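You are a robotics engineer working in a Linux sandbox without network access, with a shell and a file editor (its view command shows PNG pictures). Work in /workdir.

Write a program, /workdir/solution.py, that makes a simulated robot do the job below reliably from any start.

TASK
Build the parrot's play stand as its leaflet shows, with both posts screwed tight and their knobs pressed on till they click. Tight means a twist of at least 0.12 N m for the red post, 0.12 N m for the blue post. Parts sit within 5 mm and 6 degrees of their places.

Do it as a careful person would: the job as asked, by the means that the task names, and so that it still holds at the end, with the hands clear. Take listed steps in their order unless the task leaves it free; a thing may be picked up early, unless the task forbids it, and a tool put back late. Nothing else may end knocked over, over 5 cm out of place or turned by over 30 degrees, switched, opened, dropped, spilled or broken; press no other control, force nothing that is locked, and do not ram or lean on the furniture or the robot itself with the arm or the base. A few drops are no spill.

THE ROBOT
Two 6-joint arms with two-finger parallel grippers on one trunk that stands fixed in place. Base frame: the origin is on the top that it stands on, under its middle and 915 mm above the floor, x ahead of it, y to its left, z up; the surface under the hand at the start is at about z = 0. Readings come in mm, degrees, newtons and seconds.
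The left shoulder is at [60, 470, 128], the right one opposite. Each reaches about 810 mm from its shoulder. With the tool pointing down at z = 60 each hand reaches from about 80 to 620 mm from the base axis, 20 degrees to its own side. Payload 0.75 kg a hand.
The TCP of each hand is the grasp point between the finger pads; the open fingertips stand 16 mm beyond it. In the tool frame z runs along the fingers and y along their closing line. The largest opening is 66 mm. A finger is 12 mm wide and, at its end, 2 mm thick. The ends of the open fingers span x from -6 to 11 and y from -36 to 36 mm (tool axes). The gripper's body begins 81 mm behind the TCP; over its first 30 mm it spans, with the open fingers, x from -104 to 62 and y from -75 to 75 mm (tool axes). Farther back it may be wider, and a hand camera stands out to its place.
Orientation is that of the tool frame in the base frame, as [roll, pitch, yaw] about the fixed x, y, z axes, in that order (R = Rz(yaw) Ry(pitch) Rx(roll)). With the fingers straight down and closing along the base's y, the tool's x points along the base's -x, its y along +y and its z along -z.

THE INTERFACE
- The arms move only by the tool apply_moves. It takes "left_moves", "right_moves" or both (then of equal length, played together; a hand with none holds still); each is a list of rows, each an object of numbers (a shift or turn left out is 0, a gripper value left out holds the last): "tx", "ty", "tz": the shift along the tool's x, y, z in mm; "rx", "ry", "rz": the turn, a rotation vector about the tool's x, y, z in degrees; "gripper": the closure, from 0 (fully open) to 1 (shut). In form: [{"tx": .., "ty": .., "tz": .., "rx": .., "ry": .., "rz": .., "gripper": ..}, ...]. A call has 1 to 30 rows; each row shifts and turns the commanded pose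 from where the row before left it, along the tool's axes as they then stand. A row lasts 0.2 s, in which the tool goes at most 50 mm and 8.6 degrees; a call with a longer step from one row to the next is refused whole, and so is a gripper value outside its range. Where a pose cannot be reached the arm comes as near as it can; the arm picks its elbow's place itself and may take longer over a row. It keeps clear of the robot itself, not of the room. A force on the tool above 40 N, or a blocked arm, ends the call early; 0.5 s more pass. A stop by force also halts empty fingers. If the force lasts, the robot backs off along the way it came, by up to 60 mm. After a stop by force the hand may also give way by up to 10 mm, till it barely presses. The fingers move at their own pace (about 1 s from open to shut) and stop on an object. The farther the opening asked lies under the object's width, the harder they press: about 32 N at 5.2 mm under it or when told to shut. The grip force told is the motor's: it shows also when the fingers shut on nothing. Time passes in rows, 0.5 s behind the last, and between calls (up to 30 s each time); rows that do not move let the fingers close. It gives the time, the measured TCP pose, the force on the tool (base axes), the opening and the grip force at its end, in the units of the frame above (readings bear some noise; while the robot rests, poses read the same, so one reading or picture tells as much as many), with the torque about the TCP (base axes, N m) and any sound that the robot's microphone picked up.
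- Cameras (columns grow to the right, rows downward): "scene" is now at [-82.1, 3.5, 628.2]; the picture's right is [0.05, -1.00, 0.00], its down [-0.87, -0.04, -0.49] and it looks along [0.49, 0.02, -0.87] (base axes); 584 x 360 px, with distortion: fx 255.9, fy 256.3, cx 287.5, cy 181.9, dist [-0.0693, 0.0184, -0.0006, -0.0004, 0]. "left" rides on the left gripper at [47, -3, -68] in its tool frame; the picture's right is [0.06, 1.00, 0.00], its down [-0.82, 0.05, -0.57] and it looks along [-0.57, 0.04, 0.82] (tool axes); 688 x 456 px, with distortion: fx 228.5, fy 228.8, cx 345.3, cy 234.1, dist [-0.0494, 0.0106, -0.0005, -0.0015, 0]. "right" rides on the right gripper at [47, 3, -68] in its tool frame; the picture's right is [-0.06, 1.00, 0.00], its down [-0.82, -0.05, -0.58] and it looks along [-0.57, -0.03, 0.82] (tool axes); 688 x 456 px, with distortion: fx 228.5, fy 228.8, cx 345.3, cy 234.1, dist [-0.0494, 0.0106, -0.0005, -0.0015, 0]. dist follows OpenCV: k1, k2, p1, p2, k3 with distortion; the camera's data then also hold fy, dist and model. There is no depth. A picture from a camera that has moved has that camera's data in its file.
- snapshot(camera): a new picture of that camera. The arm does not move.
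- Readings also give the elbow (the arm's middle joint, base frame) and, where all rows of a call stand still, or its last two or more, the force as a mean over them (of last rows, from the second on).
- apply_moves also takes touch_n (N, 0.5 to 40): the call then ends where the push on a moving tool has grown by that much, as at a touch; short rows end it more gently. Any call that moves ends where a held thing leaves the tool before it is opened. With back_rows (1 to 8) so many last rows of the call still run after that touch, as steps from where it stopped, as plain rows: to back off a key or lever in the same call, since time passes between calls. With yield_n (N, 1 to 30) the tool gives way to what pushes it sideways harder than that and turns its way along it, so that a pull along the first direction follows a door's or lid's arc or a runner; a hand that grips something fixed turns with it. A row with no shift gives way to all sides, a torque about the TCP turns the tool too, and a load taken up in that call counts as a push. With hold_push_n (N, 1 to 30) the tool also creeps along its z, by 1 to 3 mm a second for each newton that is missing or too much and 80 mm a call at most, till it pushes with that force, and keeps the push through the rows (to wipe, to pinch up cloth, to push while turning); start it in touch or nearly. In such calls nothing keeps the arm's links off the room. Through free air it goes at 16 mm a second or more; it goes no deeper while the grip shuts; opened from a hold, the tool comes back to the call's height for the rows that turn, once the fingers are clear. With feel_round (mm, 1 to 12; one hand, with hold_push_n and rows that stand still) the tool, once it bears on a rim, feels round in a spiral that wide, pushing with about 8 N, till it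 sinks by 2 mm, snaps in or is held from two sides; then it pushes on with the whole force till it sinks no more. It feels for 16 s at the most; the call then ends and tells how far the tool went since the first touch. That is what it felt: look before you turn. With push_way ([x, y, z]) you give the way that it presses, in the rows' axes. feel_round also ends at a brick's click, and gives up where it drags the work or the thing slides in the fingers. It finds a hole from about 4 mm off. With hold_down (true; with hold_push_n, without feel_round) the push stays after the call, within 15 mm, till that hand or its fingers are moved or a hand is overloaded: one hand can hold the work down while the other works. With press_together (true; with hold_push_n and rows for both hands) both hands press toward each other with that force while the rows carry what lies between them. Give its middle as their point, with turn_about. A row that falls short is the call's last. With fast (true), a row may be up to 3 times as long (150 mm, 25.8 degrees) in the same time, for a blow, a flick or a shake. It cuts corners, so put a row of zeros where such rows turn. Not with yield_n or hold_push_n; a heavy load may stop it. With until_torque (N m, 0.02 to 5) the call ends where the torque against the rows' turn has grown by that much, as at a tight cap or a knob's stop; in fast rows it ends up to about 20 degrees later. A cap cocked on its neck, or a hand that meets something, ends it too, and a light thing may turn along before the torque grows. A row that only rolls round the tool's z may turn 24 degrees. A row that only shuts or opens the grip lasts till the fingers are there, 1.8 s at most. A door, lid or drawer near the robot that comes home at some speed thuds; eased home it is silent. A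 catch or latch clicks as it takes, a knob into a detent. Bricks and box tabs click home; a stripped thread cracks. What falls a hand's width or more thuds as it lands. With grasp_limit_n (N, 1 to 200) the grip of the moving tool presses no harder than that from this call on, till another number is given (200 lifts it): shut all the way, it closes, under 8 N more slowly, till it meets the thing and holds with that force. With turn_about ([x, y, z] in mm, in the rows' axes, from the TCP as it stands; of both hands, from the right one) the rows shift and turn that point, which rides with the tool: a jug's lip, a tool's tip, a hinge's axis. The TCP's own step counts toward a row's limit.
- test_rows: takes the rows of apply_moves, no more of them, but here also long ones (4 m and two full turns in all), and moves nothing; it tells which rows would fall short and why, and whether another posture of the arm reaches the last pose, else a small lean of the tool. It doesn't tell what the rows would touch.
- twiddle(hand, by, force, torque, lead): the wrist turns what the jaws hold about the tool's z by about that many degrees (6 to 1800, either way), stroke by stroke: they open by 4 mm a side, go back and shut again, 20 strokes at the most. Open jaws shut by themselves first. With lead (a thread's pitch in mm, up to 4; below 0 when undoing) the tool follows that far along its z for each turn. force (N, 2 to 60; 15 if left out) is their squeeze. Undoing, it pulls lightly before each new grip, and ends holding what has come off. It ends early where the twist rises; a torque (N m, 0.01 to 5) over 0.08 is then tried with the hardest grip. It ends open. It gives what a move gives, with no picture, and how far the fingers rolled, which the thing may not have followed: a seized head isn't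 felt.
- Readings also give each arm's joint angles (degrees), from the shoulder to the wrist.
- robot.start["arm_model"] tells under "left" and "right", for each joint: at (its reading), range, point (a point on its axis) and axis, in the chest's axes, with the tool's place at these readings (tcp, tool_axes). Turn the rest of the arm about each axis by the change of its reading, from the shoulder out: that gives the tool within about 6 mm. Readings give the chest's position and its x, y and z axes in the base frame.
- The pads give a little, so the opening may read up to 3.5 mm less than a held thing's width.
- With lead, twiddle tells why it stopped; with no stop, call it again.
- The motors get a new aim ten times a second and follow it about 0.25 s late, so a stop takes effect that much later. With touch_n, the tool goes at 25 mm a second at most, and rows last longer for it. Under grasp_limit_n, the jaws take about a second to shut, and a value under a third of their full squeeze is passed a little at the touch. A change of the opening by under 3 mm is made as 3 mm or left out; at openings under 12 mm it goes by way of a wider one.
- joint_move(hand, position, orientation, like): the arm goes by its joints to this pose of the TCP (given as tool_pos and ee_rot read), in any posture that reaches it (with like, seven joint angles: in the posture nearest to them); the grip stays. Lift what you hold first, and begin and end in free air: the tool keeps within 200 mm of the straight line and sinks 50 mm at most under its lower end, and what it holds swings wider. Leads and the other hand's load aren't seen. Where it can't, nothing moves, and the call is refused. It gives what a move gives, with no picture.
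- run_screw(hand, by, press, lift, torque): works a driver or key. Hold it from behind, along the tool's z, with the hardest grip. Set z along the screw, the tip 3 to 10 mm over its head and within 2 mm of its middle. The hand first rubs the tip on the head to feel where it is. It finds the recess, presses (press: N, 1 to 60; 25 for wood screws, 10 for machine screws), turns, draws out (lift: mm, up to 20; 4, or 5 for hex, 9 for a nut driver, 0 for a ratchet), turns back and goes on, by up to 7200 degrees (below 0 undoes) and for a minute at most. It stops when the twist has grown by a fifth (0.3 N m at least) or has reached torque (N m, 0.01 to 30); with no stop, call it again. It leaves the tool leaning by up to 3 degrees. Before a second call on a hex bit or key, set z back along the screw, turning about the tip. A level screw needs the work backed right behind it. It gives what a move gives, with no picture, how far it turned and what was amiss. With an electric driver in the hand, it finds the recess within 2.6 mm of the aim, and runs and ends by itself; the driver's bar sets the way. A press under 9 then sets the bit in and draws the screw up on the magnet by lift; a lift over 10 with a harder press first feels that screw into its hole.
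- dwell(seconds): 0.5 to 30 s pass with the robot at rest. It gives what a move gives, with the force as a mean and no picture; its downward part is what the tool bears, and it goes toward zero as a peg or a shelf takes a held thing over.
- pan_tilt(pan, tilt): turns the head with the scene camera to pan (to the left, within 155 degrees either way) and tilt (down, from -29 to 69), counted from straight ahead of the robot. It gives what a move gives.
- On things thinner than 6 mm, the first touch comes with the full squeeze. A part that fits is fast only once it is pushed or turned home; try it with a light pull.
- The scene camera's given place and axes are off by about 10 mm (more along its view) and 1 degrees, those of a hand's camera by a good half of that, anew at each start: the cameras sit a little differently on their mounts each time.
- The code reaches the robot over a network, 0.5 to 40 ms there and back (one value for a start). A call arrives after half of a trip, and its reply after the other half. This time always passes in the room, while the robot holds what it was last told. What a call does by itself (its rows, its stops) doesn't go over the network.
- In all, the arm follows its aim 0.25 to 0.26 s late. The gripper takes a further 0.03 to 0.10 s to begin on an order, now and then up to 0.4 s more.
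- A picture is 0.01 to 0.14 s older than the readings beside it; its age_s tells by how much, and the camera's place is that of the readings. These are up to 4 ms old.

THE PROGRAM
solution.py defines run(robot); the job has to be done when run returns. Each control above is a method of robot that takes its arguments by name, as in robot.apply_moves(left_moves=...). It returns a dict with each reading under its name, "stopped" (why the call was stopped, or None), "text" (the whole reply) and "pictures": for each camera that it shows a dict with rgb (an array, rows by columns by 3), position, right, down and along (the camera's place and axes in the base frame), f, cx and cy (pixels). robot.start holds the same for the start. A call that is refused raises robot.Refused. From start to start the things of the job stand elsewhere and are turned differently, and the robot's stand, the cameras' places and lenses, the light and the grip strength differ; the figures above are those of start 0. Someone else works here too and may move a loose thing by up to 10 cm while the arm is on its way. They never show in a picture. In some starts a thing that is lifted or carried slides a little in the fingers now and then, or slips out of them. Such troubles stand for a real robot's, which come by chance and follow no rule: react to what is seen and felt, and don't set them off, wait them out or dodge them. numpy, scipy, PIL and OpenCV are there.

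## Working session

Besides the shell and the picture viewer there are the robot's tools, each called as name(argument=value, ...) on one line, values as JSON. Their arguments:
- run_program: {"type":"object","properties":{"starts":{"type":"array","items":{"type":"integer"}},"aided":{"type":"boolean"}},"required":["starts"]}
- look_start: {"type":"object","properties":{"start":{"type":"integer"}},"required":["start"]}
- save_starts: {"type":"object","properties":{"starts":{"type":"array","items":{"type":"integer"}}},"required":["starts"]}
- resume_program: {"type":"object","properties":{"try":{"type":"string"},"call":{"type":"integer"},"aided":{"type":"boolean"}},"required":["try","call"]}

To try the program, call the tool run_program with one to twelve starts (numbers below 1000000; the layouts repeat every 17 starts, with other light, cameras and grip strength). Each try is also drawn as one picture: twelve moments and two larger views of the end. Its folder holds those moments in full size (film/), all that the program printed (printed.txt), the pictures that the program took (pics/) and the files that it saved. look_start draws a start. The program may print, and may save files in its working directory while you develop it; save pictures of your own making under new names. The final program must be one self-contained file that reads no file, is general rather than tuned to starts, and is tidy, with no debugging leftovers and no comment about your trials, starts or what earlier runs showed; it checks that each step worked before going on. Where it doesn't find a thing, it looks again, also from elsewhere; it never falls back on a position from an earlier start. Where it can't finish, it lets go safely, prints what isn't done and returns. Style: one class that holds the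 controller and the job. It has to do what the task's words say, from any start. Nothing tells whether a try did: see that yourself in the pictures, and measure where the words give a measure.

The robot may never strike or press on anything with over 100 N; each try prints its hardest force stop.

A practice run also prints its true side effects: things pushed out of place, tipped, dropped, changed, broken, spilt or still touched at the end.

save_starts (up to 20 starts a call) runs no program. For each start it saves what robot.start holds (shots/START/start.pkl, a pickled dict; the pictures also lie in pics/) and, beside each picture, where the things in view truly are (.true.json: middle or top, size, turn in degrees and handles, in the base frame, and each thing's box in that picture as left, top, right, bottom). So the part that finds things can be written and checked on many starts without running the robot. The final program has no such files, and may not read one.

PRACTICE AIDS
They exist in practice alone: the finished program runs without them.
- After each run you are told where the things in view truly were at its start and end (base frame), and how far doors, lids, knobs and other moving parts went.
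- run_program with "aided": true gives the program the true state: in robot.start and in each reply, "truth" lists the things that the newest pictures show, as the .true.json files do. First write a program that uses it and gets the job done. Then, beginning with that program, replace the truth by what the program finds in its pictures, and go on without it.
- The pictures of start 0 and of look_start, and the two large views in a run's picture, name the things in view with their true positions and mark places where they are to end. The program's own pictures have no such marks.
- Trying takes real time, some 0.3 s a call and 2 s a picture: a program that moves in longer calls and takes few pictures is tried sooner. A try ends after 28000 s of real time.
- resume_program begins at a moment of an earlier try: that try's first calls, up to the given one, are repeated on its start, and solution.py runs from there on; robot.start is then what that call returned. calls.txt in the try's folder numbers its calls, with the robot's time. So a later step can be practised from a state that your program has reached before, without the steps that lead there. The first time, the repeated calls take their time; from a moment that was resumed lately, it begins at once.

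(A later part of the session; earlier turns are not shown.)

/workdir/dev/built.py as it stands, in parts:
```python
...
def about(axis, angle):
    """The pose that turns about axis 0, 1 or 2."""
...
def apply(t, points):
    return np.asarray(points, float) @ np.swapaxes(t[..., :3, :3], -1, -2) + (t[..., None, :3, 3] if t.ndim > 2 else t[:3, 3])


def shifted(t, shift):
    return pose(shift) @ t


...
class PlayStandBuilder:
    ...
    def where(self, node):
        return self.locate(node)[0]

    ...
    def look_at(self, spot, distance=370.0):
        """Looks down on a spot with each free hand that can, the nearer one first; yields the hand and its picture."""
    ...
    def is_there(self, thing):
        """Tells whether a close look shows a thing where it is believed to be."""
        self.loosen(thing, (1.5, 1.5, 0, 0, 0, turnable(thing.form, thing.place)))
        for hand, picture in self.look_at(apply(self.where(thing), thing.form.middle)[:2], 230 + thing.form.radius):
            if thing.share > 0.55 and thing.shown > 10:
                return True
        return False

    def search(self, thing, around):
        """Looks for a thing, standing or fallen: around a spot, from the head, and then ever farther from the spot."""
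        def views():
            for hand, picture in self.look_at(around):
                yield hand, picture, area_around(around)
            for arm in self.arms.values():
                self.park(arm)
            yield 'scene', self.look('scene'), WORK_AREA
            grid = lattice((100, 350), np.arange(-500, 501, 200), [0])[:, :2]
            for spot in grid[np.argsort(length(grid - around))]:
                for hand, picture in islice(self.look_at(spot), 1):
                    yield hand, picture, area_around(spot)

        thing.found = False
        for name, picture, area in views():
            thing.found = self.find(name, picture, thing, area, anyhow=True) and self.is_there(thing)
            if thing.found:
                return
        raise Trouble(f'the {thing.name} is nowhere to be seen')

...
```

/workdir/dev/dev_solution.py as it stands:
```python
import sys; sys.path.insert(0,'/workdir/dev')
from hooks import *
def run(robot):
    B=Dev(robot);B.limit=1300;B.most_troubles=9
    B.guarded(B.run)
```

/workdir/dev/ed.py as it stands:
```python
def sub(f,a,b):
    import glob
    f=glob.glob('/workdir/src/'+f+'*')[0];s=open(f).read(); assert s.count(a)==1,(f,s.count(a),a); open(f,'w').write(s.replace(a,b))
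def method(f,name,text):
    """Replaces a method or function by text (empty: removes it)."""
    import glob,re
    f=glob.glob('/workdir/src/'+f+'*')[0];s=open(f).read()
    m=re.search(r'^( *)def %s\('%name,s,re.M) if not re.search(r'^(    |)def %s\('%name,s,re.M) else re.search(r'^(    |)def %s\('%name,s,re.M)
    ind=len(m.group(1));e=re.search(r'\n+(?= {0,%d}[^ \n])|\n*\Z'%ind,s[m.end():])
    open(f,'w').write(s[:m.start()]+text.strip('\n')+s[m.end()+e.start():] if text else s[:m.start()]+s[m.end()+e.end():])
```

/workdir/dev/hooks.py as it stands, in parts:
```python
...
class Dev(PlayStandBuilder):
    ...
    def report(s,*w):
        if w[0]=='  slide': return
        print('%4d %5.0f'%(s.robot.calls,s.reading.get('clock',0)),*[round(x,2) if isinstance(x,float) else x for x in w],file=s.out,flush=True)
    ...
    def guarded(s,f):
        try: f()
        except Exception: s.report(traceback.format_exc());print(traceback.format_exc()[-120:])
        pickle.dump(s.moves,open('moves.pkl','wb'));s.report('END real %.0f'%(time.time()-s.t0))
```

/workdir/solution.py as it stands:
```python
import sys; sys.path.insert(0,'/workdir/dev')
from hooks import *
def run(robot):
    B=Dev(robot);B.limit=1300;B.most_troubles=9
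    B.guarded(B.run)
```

```bash
cd /workdir && grep -H "MOVED" runs/*/out.txt | cut -c6-170; echo; for r in 048_start43; do awk '$1>=300 && $1<=322' runs/$r/out.txt | grep -v cand | cut -c1-170; done; echo; awk '/DONE red post/{exit} {print}' runs/048_start44/out.txt | grep -v 'cand\| look ' | cut -c1-140 | tail -48 | head -40
```

```text
043_start23/out.txt: 594   777 MOVED cup 1 (np.float64(0.043478260869565216), np.float64(69.0)) 0.79 [166.36 304.09  21.75] [235.   268.93   2.78]
048_start43/out.txt: 347   466 MOVED blue knob (np.float64(0.0), np.float64(16.03359148201277)) 1.0 [258.77 252.58  16.57] [240.71 175.36   2.57]

 302   414   look right [-0.06 -0.19 -0.05  0.05 -0.05 -0.03] bb:97/315 rp:92/50 pp:95/149
 303   414   look left [-0.09  0.02 -0.1  -0.01 -0.02 -0.03] bb:87/373 rp:83/62 bp:92/39 yr:78/46 gr:58/30 pp:89/111
 303   414 left at [ 0.27 -0.32 -0.81  0.55 -0.44  0.2 ] 0.95 149.39
 303   414 CHECKPOINT DONE perch real 689
 304   414   look scene [-0.21  0.14 -0.2  -0.01 -0.02 -0.01] bb:82/248 rp:89/32 bp:89/33 yr:49/23 gr:54/20 pp:80/78
 304   414 scene bb:82/248 rp:89/32 bp:89/33 rk:100/16 bk:100/16 yr:49/23 gr:54/20 pp:80/78 s1:85/64 s2:84/53 r1:90/34 r2:90/34 r3:67/34 r4:86/34 c1:79/29 c2:95/29
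 304   414 way red knob 0.12 left [-0.73  0.   21.81]
 306   419    TRUTH blue knob [238. 176.  18.] -94.0 0
 307   423   look left [-0.83  1.12 -0.92  0.01 -0.13 -0.07] 
 307   423 at hand 0.71 49.0
 307   423   miss [-1.53  1.19 -1.64  1.3  -0.38 -0.31  0.9 ] 2.1
 309   425   look left [ 0.3  -0.16  0.25 -0.06  0.01  0.07] 
 309   425   miss [-1.6   0.41 -1.64  0.45  0.07  0.3  -0.84] 1.7
 311   426   look left [ 0.05 -0.14  0.06 -0.05  0.01  0.04] 
 311   426   miss [-0.27 -0.38 -0.23 -0.42 -0.   -0.16 -0.65] 0.48
 312   428 gripped red knob 29.1 32.7
 314   429   look left [-0.02 -0.23 -0.04 -0.   -0.05 -0.05] rk:96/31
 314   429 in hand [-0.17 -0.13 -0.96  0.44  0.28 -0.14]
 316   434   look left [ 0.06  0.43 -0.09 -0.05 -0.06  0.01] bb:90/321 rp:88/75 rk:100/31 yr:80/51 gr:88/38 pp:87/62
 316   434 slid [-0.01  0.02  0.07 -0.   -0.01  0.  ] 1.0 31.0
 316   434 CHECKPOINT hover real 726
 319   439   look left [-0.24 -0.03  0.1   0.01  0.01 -0.1 ] bb:90/321 rp:87/75 rk:100/31 yr:82/50 gr:84/39 pp:85/62
 320   439   look right [-0.28  0.26 -0.25 -0.03  0.01  0.06] bb:83/160 rp:88/67 rk:83/20 yr:81/49 pp:96/142
 320   439   aim [ 1.99 -3.81  1.99 -3.81 -0.29  0.03 16.73] 4.3
 322   441   look left [ 0.52  0.3  -0.07  0.   -0.04  0.08] bb:91/343 rp:94/71 rk:100/31 yr:79/62 gr:80/36 pp:90/51

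   7    11 mount left [ 1.5  0.  -4.5] [ 1.    0.16 -4.92  0.21  0.43 -0.22] 0.89
  12    22 mount right [-7.5 -3.   4.5] [-8.31 -2.28  4.23 -0.16  0.66  0.16] 1.0
  57   130 CHECKPOINT survey real 139
  58   130 scene bb:96/310 rp:90/59 bp:91/57 rk:100/16 bk:100/16 yr:97/25 gr:100/31 pp:85/102 s1:86/80 s2:85/73 r1:84/39 r2:82/39 r3:66/40 r
  58   130 way red post 2.39 left [-0.92  0.   55.07]
  60   138 at hand 0.9 150.09
  60   138   miss [-1.05 -1.29 -1.01 -1.36 -0.22  0.58  0.32] 1.7
  62   141   miss [ 0.17 -0.12  0.23 -0.24  0.1  -0.02 -0.73] 0.34
  63   143 gripped red post 19.5 33.1
  65   145 in hand [-2.09 -0.37 -0.37 -0.05 -0.31 -0.34]
  68   153 slid [-0.71  0.59  3.67 -0.05 -1.57  0.23] 0.73 94.68
  68   153 CHECKPOINT hover real 173
  71   158   aim [ 0.68  7.15  0.68  7.15  0.54 -0.37 11.21] 7.18
  74   159   aim [-0.29  1.19 -0.29  1.19  0.11  0.17  5.08] 1.22
  77   161 rim [ 0.36  0.04  0.36  0.04  0.52 -0.09 -3.94] -3.94
  80   163 rim [ 0.46 -0.28  0.46 -0.28 -0.12 -0.14 -3.06] -3.06
  84   166 left at [ 0.33 -0.37  6.38 -0.13  0.03 -0.07] 0.89 133.86
  84   166 screw left 2.3 [-34.64 -20.   167.  ]
  87   176   miss [-2.96 -3.33 -2.78 -3.63 -0.2   0.03 -0.69] 4.57
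  89   177   miss [-0.37 -1.49 -0.34 -1.55  0.28 -0.76 -0.76] 1.59
  92   181   miss [ 2.65 -1.21  2.65 -1.21  0.28  0.02 -0.23] 2.91
  94   183   miss [-1.12 -1.   -1.11 -1.    0.34  1.08  0.39] 1.5
  96   184   miss [0.45 0.95 0.45 0.95 0.84 0.67 1.36] 1.05
  98   185    TRUTH red post [332.  20. 119.] -23.0 0
  98   189 twist 0.1 299.4 0.11 False 5.51
 101   194   miss [-0.18 -0.96 -0.18 -0.96  0.71  0.57  1.62] 0.98
 103   200 twist 0.1 298.9 0.07 False 3.39
 106   204   miss [-0.31 -0.57 -0.31 -0.58  1.05  0.66  3.4 ] 0.65
 108   205   miss [ 0.81 -0.24  0.81 -0.24  1.45  0.55  0.1 ] 0.84
 110   210 twist 0.1 299.7 0.12 False 1.56
 113   214   miss [-0.53 -0.9  -0.53 -0.9   2.02  0.98 -2.12] 1.05
 115   216   miss [0.76 0.1  0.76 0.1  0.06 0.09 0.06] 0.77
 117   217    TRUTH red post [330.  22. 115.] -85.0 0
 117   217    TEXT apply_moves stopped in row 20 (left hand): the torque grew by the amount asked; the commanded pose is now the measured on
 117   222 twist 0.1 190.6 -0.24 True -0.23
 120   224   miss [ 0.47  0.47  0.47  0.47 -0.26  0.28  0.37] 0.66
 122   226    TEXT apply_moves stopped in row 3 (left hand): the torque grew by the amount asked; the commanded pose is now the measured one
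 122   227 twist 0.17 1.8 -0.27 True -0.95
 124   228 height [ 0.06  0.07 -1.17 -0.08  0.02  0.  ]
```

```bash
cd /workdir && awk '$1<=57' runs/048_start44/out.txt | cut -c1-140 | head -70; for r in runs/048*; do grep "CHECKPOINT survey" $r/out.txt | cut -c1-5; done | tr '\n' ' '
```

```text
   5     6   cand base scene 0.96 [252. -86.   0.] 0.96 311
   5     6   cand red post scene 0.84 [360. 288.   8.] 0.85 60
   5     6   cand blue post scene 0.85 [350. 214.   8.] 0.88 58
   5     6   cand red knob scene 1.0 [280. 314.   5.] 1.0 17
   5     6   cand blue knob scene 1.0 [272. 252.   5.] 1.0 17
   5     6   cand yellow ring scene 1.0 [ 380. -496.    5.] 0.98 27
   5     6   cand green ring scene 1.0 [258. 178.   5.] 1.0 32
   7    11 mount left [ 1.5  0.  -4.5] [ 1.    0.16 -4.92  0.21  0.43 -0.22] 0.89
   7    11   cand base left 0.92 [ 238. -100.    0.] 0.96 307
   7    11   look left [-0.53 -0.04 -0.21  0.02 -0.19  0.02] bb:96/307
   7    11   cand perch left 1.0 [260. 122.   5.] 0.78 188
   9    15   look left [-0.76 -1.03  0.56  0.14 -0.24  0.16] bb:97/114
   9    15   cand cup 1 left 0.9 [182. 232.   5.] 0.88 54
   9    15   cand cup 2 left 0.87 [194. 320.   5.] 0.48 62
  12    22 mount right [-7.5 -3.   4.5] [-8.31 -2.28  4.23 -0.16  0.66  0.16] 1.0
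  12    22   cand base right 0.77 [252. -98.   0.] 0.85 374
  12    22   cand base right 0.51 [398. -90.   0.] 0.06 349
  12    22   cand base right 0.5 [416. -72.   0.] 0.06 318
  12    22   cand base right 0.5 [356. 138.   0.] 0.02 286
  12    22   look right [-0.67  0.6  -0.14 -0.02 -0.28  0.  ] bb:85/373
  12    22   cand side 1 right 0.68 [ 366. -370.    5.] 0.84 170
  12    22   cand side 1 right 0.54 [ 400. -364.    5.] 0.15 158
  12    22   cand side 1 right 0.5 [ 418. -314.    5.] 0.08 113
  12    22   cand rung 1 right 0.99 [ 274.  -302.    12.3] 0.95 84
  12    22   cand rung 2 right 0.93 [ 274.  -362.    12.3] 0.76 80
  14    26   look right [-2.83 -0.11  0.39 -0.03 -0.11 -0.05] bb:96/327
  14    26   cand side 2 right 0.78 [ 428. -380.    5.] 0.96 117
  14    26   cand rung 3 right 1.0 [ 252.  -482.    12.3] 1.0 88
  14    26   cand rung 4 right 1.0 [ 262.  -424.    12.3] 0.99 86
  17    33   look left [-0.52  0.21 -0.11  0.03  0.04  0.03] bb:94/406
  17    33   cand cup 2 left 1.0 [322.  28.  26.] 0.7 50
  20    41   look right [ 0.24 -1.42  0.77 -0.03 -0.13 -0.07] bb:96/403
  20    41   cand cup 2 right 0.75 [322.   8.  26.] 0.79 35
  20    41   cand cup 2 right 0.69 [250. 144.  26.] 0.59 35
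  22    45   look scene [-0.53 -0.25 -0.79  0.01 -0.07  0.02] bb:95/310
  22    45   cand cup 2 scene 1.0 [314.  20.  26.] 1.0 27
  24    50   look left [-0.46  1.32 -0.61  0.2   0.1   0.19] bb:89/256
  24    50   cand cup 2 left 0.69 [238. 182.  26.] 0.1 62
  27    59   look right [-0.23 -1.31 -0.37 -0.03 -0.06 -0.05] bb:93/344
  30    67   look left [-1.25 -0.27  0.45  0.01 -0.02 -0.01] bb:95/317
  30    67   cand cup 2 left 1.0 [328.  38.  26.] 0.64 48
  30    67   cand cup 2 left 0.62 [268. 182.  26.] 0.42 68
  33    73   look right [-0.51  0.28 -0.24  0.06 -0.13 -0.04] bb:93/447
  33    73   cand cup 2 right 0.97 [330.   2.  26.] 0.64 45
  33    73   cand cup 2 right 0.96 [ 332. -192.   26.] 0.39 64
  36    81   look right [-0.24  0.86  0.46 -0.14 -0.05  0.04] bb:92/273
  39    88   look left [ 0.07  0.22 -0.23 -0.06 -0.02  0.01] bb:92/265
  39    88   cand cup 2 left 0.98 [190.  318.    2.5] 0.9 48
  42    95   look right [-0.44  0.35 -0.12  0.03  0.05  0.01] bb:93/348
  42    95   cand cup 2 right 0.87 [ 330. -210.   26.] 0.47 42
  42    95   cand cup 2 right 0.58 [ 376. -470.   26.] 0.34 60
  45   100   look left [-1.64 -0.16  1.54 -0.07 -0.24 -0.  ] bb:95/244
  45   100   cand cup 2 left 0.68 [264. 208.  26.] 0.44 55
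  48   108   look right [ 0.16 -3.17 -0.87  0.51  0.22  0.04] bb:91/249
  48   108   cand cup 2 right 0.53 [ -14.  -382.     2.5] 0.39 37
  48   108   cand cup 2 right 0.52 [  78.  -344.     2.5] 0.41 34
  48   108   cand cup 2 right 0.51 [   6.  -426.     2.5] 0.46 41
  51   119   look left [ 0.29  3.43 -0.91 -0.92  0.28  0.01] bb:75/213
  51   119   cand cup 2 left 0.67 [172.  350.    2.5] 0.45 35
  54   126   look right [-0.27  0.66  0.41  0.05 -0.09 -0.03] bb:93/204
  54   126   cand cup 2 right 0.54 [ 242. -358.   26.] 0.34 67
  54   126   cand cup 2 right 0.53 [ 232. -408.   26.] 0.4 68
  54   126   cand cup 2 right 0.52 [ 230. -460.   26.] 0.34 68
  54   126   cand cup 2 right 0.5 [ 376. -500.   26.] 0.38 48
  57   130   look left [-1.37 -0.49  1.34 -0.06 -0.29 -0.06] bb:93/61
  57   130 CHECKPOINT survey real 139
  15    15    57    15    15    15    15    15    15    15  
```

```bash
cd /workdir/dev && python3 - <<'E'
from ed import *
sub('h','''        for hand, picture in self.look_at(apply(self.where(thing), thing.form.middle)[:2], 230 + thing.form.radius):
''','''        distance = 370 if self.surveying else 230 + thing.form.radius
        for hand, picture in self.look_at(apply(self.where(thing), thing.form.middle)[:2], distance):
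''')
sub('h',"area, anyhow=True) and self.is_there(thing)","area, anyhow=not self.surveying) and self.is_there(thing)")
E
cat > move_solution.py <<'E'
import sys; sys.path.insert(0,'/workdir/dev')
from hooks import *
class Moved(Dev):
    """Spoils the belief about the base, as if it had been moved."""
    def lift(s,arm,height):
        super().lift(arm,height)
        done=s.__dict__.setdefault('dropped',set())
        if arm.held and arm.held.name=='red post' and not done:
            done.add(1);s.report('FAKE MOVE')
            s.base.place=shifted(s.base.place,np.array([-35,-40,0.]))@about(2,8.0)
    def check_on_parts(s):
        if s.things['red post'].fast and 2 not in s.dropped:
            s.dropped.add(2);s.report('FAKE MOVE')
            s.base.place=shifted(s.base.place,np.array([-25,15,0.]))@about(2,-5.0)
        if s.things['blue post'].fast: raise RuntimeError('enough')
        super().check_on_parts()
def run(robot):
    B=Moved(robot);B.limit=330;B.most_troubles=8
    B.guarded(B.run)
E
cp move_solution.py ../solution.py
```

```text
(no output)
```

run_program(starts=[44,46], aided=true)

```text
start 44: the program ran to its end; ended at 295 s after 191 calls; force stops 0; side effects: none; picture: runs/049_start44/film.png
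truly, at the start (base frame, mm): play stand base middle [261.0, -89.0, 18.0], turned -89.0 degrees; ladder side middle [364.0, -372.0, 72.0], turned -7.0 degrees; ladder side middle [424.0, -380.0, 72.0], turned -7.0 degrees; ladder rung middle [272.0, -306.0, 12.0], turned -97.0 degrees; ladder rung middle [264.0, -365.0, 12.0], turned -97.0 degrees; ladder rung middle [257.0, -425.0, 12.0], turned -97.0 degrees; ladder rung middle [249.0, -485.0, 12.0], turned -97.0 degrees; treat cup middle [190.0, 316.0, 22.0], turned -97.0 degrees; treat cup middle [179.0, 226.0, 22.0], turned -97.0 degrees; yellow chew ring middle [389.0, -497.0, 13.0], turned -97.0 degrees; green chew ring middle [257.0, 181.0, 13.0], turned -97.0 degrees; perch middle [254.0, 119.0, 14.0], turned -7.0 degrees; red post middle [362.0, 294.0, 111.0], turned -97.0 degrees; red knob middle [276.0, 315.0, 18.0], turned -97.0 degrees; blue post middle [353.0, 220.0, 111.0], turned -97.0 degrees; blue knob middle [268.0, 253.0, 18.0], turned -97.0 degrees
truly, at the end (base frame, mm): play stand base middle [257.0, -88.0, 18.0], turned -90.0 degrees; ladder side middle [364.0, -372.0, 72.0], turned -7.0 degrees; ladder side middle [424.0, -380.0, 72.0], turned -7.0 degrees; ladder rung middle [272.0, -306.0, 12.0], turned -97.0 degrees; ladder rung middle [264.0, -365.0, 12.0], turned -97.0 degrees; ladder rung middle [257.0, -425.0, 12.0], turned -97.0 degrees; ladder rung middle [249.0, -485.0, 12.0], turned -97.0 degrees; treat cup middle [190.0, 316.0, 22.0], turned -97.0 degrees; treat cup middle [179.0, 226.0, 22.0], turned -97.0 degrees; yellow chew ring middle [389.0, -497.0, 13.0], turned -97.0 degrees; green chew ring middle [257.0, 181.0, 13.0], turned -97.0 degrees; perch middle [254.0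, 119.0, 14.0], turned -7.0 degrees; red post middle [328.0, 21.0, 115.0], turned -94.0 degrees; red knob middle [330.0, 292.0, 18.0], turned -99.0 degrees; blue post middle [330.0, -195.0, 115.0], turned -127.0 degrees; blue knob middle [268.0, 253.0, 18.0], turned -97.0 degrees
Trouble with the red post: the left hand is far from where it should be
fast: raise RuntimeError('enough')
                                   ^^^^^^^^^^^^^^^^^^^^^^^^^^^^
RuntimeError: enough

start 46: the program ran to its end; ended at 234 s after 157 calls; force stops 0; side effects: none; picture: runs/049_start46/film.png
truly, at the start (base frame, mm): play stand base middle [225.0, -79.0, 18.0], turned 7.0 degrees; ladder side middle [334.0, -352.0, 72.0], turned 9.0 degrees; ladder side middle [393.0, -343.0, 72.0], turned 9.0 degrees; ladder rung middle [227.0, -315.0, 12.0], turned -81.0 degrees; ladder rung middle [236.0, -374.0, 12.0], turned -81.0 degrees; ladder rung middle [246.0, -434.0, 12.0], turned -81.0 degrees; ladder rung middle [256.0, -493.0, 12.0], turned -81.0 degrees; treat cup middle [151.0, 290.0, 22.0], turned -91.0 degrees; treat cup middle [149.0, 200.0, 22.0], turned -91.0 degrees; yellow chew ring middle [393.0, -464.0, 13.0], turned -81.0 degrees; green chew ring middle [232.0, 164.0, 13.0], turned -91.0 degrees; perch middle [236.0, 102.0, 14.0], turned -1.0 degrees; red post middle [324.0, 287.0, 111.0], turned -91.0 degrees; red knob middle [236.0, 299.0, 18.0], turned -91.0 degrees; blue post middle [323.0, 212.0, 111.0], turned -91.0 degrees; blue knob middle [235.0, 237.0, 18.0], turned -91.0 degrees
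truly, at the end (base frame, mm): play stand base middle [224.0, -74.0, 18.0], turned 7.0 degrees; ladder side middle [334.0, -352.0, 72.0], turned 9.0 degrees; ladder side middle [393.0, -343.0, 72.0], turned 9.0 degrees; ladder rung middle [227.0, -315.0, 12.0], turned -81.0 degrees; ladder rung middle [236.0, -374.0, 12.0], turned -81.0 degrees; ladder rung middle [246.0, -434.0, 12.0], turned -81.0 degrees; ladder rung middle [256.0, -493.0, 12.0], turned -81.0 degrees; treat cup middle [151.0, 290.0, 22.0], turned -91.0 degrees; treat cup middle [149.0, 200.0, 22.0], turned -91.0 degrees; yellow chew ring middle [393.0, -464.0, 13.0], turned -81.0 degrees; green chew ring middle [232.0, 164.0, 13.0], turned -91.0 degrees; perch middle [236.0, 102.0, 14.0], turned -1.0 degrees; red post middle [109.0, -15.0, 115.0], turned -144.0 degrees; red knob middle [236.0, 299.0, 18.0], turned -91.0 degrees; blue post middle [323.0, 10.0, 115.0], turned -87.0 degrees; blue knob middle [235.0, 237.0, 18.0], turned -91.0 degrees
fast: raise RuntimeError('enough')
                                   ^^^^^^^^^^^^^^^^^^^^^^^^^^^^
RuntimeError: enough
```

```bash
cd /workdir; for r in 049_start44 049_start46; do echo == $r; grep -A14 "FAKE MOVE" runs/$r/out.txt | cut -c1-170; done; grep "TRUTH red knob\|survey" runs/049*/out.txt
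```

```text
== 049_start44
  26    47 FAKE MOVE
  27    47   look left [-0.28 -0.17 -0.1  -0.01 -0.06 -0.03] bb:2/83 rp:80/94
  27    47 in hand [ 1.87  0.   -0.54  0.28  0.52  0.14]
  29    55   look left [-5.93 -8.1   9.57  2.22  1.16  0.96] bb:62/298 rp:77/92 r2:19/37 r3:0/28
  29    55 slid [-0.17  0.14  0.39  0.   -0.61  0.06] 0.78 92.9
  29    55 CHECKPOINT hover real 90
  31    61   look left [ 0.75  0.23  0.15  0.01  0.01 -0.14] bb:63/306 rp:91/92 r2:36/38 r3:1/28
  32    61   look right [-0.06 -2.11 -0.43 -0.06  0.13 -0.1 ] bb:92/248 rp:88/78
  32    61   aim [-54.75 -22.57 -54.75 -22.57   2.02   1.46  12.38] 59.22
  32    61 TROUBLE the left hand is far from where it should be
  32    61 CHECKPOINT trouble real 104
  36    76   look right [-0.29 -0.18 -0.2   0.02 -0.21 -0.01] bb:74/426 pp:18/88
  39    83   look left [-0.11  3.01 -1.11  0.19 -0.07 -0.02] bb:81/235 rp:69/95
  39    83 slid [-4.36 -2.2   4.19 -0.98  0.4   0.53] 0.69 95.0
  39    83 CHECKPOINT hover real 144
--
 116   182 FAKE MOVE
 117   182   look scene [-0.32  0.19 -0.41 -0.01 -0.04 -0.  ] bb:96/303 rp:98/31
 117   182 scene bb:96/303 rp:98/31 bp:91/51 rk:100/16 bk:100/16 yr:97/25 gr:100/31 pp:78/102 s1:87/80 s2:86/73 r1:83/39 r2:84/39 r3:66/40 r4:82/40 c1:75/30 c2:85/29
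 117   182 way blue post 2.02 left [-0.26  0.   55.19]
 119   184    TRUTH red knob [330. 292.  18.] -99.0 0
 120   192   look left [ 0.01  0.42 -1.19 -0.12 -0.1  -0.04] bb:49/138 rp:100/25 r1:1/23 r2:11/27 r4:12/29
 120   192 at hand 0.81 139.93
 120   192   miss [-0.06 -0.49  0.02 -0.57 -0.03  0.12 -2.05] 0.57
 122   194   look left [-0.13  0.14 -0.18  0.07 -0.02 -0.02] bb:43/67 r2:1/32
 122   194   miss [-0.48  1.69 -0.58  1.79  0.2   0.11  0.67] 1.88
 124   196   look left [-0.08  0.42 -0.35  0.04  0.03  0.04] bb:42/59 r2:2/30
 124   196   miss [ 0.81  0.67  0.64  0.84 -0.22 -0.05 -0.85] 1.05
 125   198 gripped blue post 20.2 33.1
 127   199   look left [-0.05  0.26  0.28 -0.15  0.03 -0.02] bb:58/209 rp:100/46 bp:76/78 r1:11/31 r2:14/35 r4:28/35
 127   199 in hand [-1.29  0.02 -1.    0.05  0.82  0.07]
== 049_start46
  24    41 FAKE MOVE
  25    41   look left [ 0.11  0.02 -0.36 -0.08  0.12 -0.07] bb:38/59 rp:74/79
  25    41 in hand [ 0.91 -0.12 -0.89 -0.3   1.32 -0.25]
  28    50   look left [-3.4  -2.6  -2.2   0.1   0.92  0.49] bb:92/79 rp:73/76
  28    50 slid [-0.8   0.32  1.69  0.03 -2.31  0.2 ] 0.74 76.0
  28    50 CHECKPOINT hover real 85
  30    55   look left [ 0.09  0.25 -1.08  0.01  0.54  0.07] bb:80/78 rp:76/76
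  31    55   look right [-0.24 -2.95 -2.35 -0.24 -0.08 -0.15] bb:97/308 rp:83/97
  31    55   aim [-22.57 -24.86 -22.57 -24.86  -0.22   1.54  14.89] 33.57
  33    57   look left [-0.1  -0.18 -0.1   0.01 -0.02  0.01] bb:88/108 rp:77/74
  34    57   look right [ 0.04 -0.25  0.39  0.17 -0.03  0.  ] bb:99/313 rp:78/114
  34    57   aim [-0.6   0.78 -0.6   0.78 -0.07 -0.2   4.69] 0.98
  36    58   look left [-0.06 -0.1   0.08 -0.01  0.03 -0.04] bb:89/103 rp:75/76
  37    58   look right [ 0.01 -0.17 -0.1   0.    0.02  0.  ] bb:99/312 rp:84/119
  37    58 rim [-0.24  0.72 -0.24  0.72  0.44 -0.04 -3.08] -3.08
--
  86   129 FAKE MOVE
  87   129   look scene [-0.21  0.17 -0.22 -0.01 -0.03 -0.  ] bb:94/171 rp:65/39
  87   129 scene bb:94/171 rp:65/39 bp:0/0 rk:100/9 bk:97/9 yr:88/20 gr:91/16 pp:77/43 s1:90/64 s2:83/61 r1:79/34 r2:92/34 r3:90/34 r4:71/34 c1:76/25 c2:87/25
  87   129 way blue post 2.28 left [-0.92  0.   55.07]
  91   141   look left [-0.84  0.58 -0.41 -0.24  0.12  0.01] bb:43/55 rp:100/33
  91   141 at hand 0.95 149.63
  91   141   miss [-1.57  1.94 -1.62  2.03 -0.23  0.03 -0.32] 2.6
  93   143   look left [ 0.62 -0.01  0.19 -0.03 -0.08  0.02] bb:40/57 rp:96/32
  93   143   miss [ 0.49  0.32  0.31  0.63 -1.74  0.12 -0.63] 0.7
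  95   146   look left [ 0.19 -0.14 -0.51 -0.17 -0.02  0.02] bb:44/49
  95   146   miss [ 0.34 -0.09  0.37 -0.14 -0.3  -0.14 -0.15] 0.4
  96   148 gripped blue post 18.7 25.4
  98   149   look left [-0.32  0.1  -0.26  0.08 -0.02 -0.11] bb:41/78 bp:91/91 r1:39/27 r2:18/25
  98   149 in hand [-1.05  0.73 -1.75 -0.9  -0.29  0.54]
 100   153   look left [-0.18  0.53 -0.83 -0.12 -0.04  0.04] bb:88/194 bp:89/90
runs/049_start44/out.txt:  15    29 CHECKPOINT survey real 42
runs/049_start44/out.txt: 119   184    TRUTH red knob [330. 292.  18.] -99.0 0
runs/049_start46/out.txt:  15    28 CHECKPOINT survey real 42
```

```bash
cd /workdir && du -sh runs/* | sort -h | tail -3; du -sh runs/048_start42/*; df -h . | tail -1; rm -rf runs/04[2-6]*/pics runs/048_start4[2-7]/pics; cp dev/dev_solution.py solution.py; rm -rf src_050; cp -r src src_050; cat > dev/chk.py <<'E'
"""Checks end truth pasted in result files, if any."""
import glob,sys
for d in sorted(glob.glob('/workdir/runs/%s*'%sys.argv[1])): print(d,[f.split('/')[-1] for f in glob.glob(d+'/*')])
E
python3 dev/chk.py 048_start48
```

```text
765M	runs/047_start36
789M	runs/048_start48
1.1G	runs/047_start38
16K	runs/048_start42/calls.txt
24M	runs/048_start42/cp
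3.8M	runs/048_start42/film
1.9M	runs/048_start42/film.png
402M	runs/048_start42/lk
112K	runs/048_start42/moves.pkl
64K	runs/048_start42/out.txt
34M	runs/048_start42/ov
150M	runs/048_start42/pics
4.0K	runs/048_start42/printed.txt
4.0K	runs/048_start42/solution.py
/dev/vda        252G   18G   64G  23% /
/workdir/runs/048_start48 ['film', 'cp', 'calls.txt', 'solution.py', 'ov', 'printed.txt', 'out.txt', 'moves.pkl', 'pics', 'lk', 'film.png']
```

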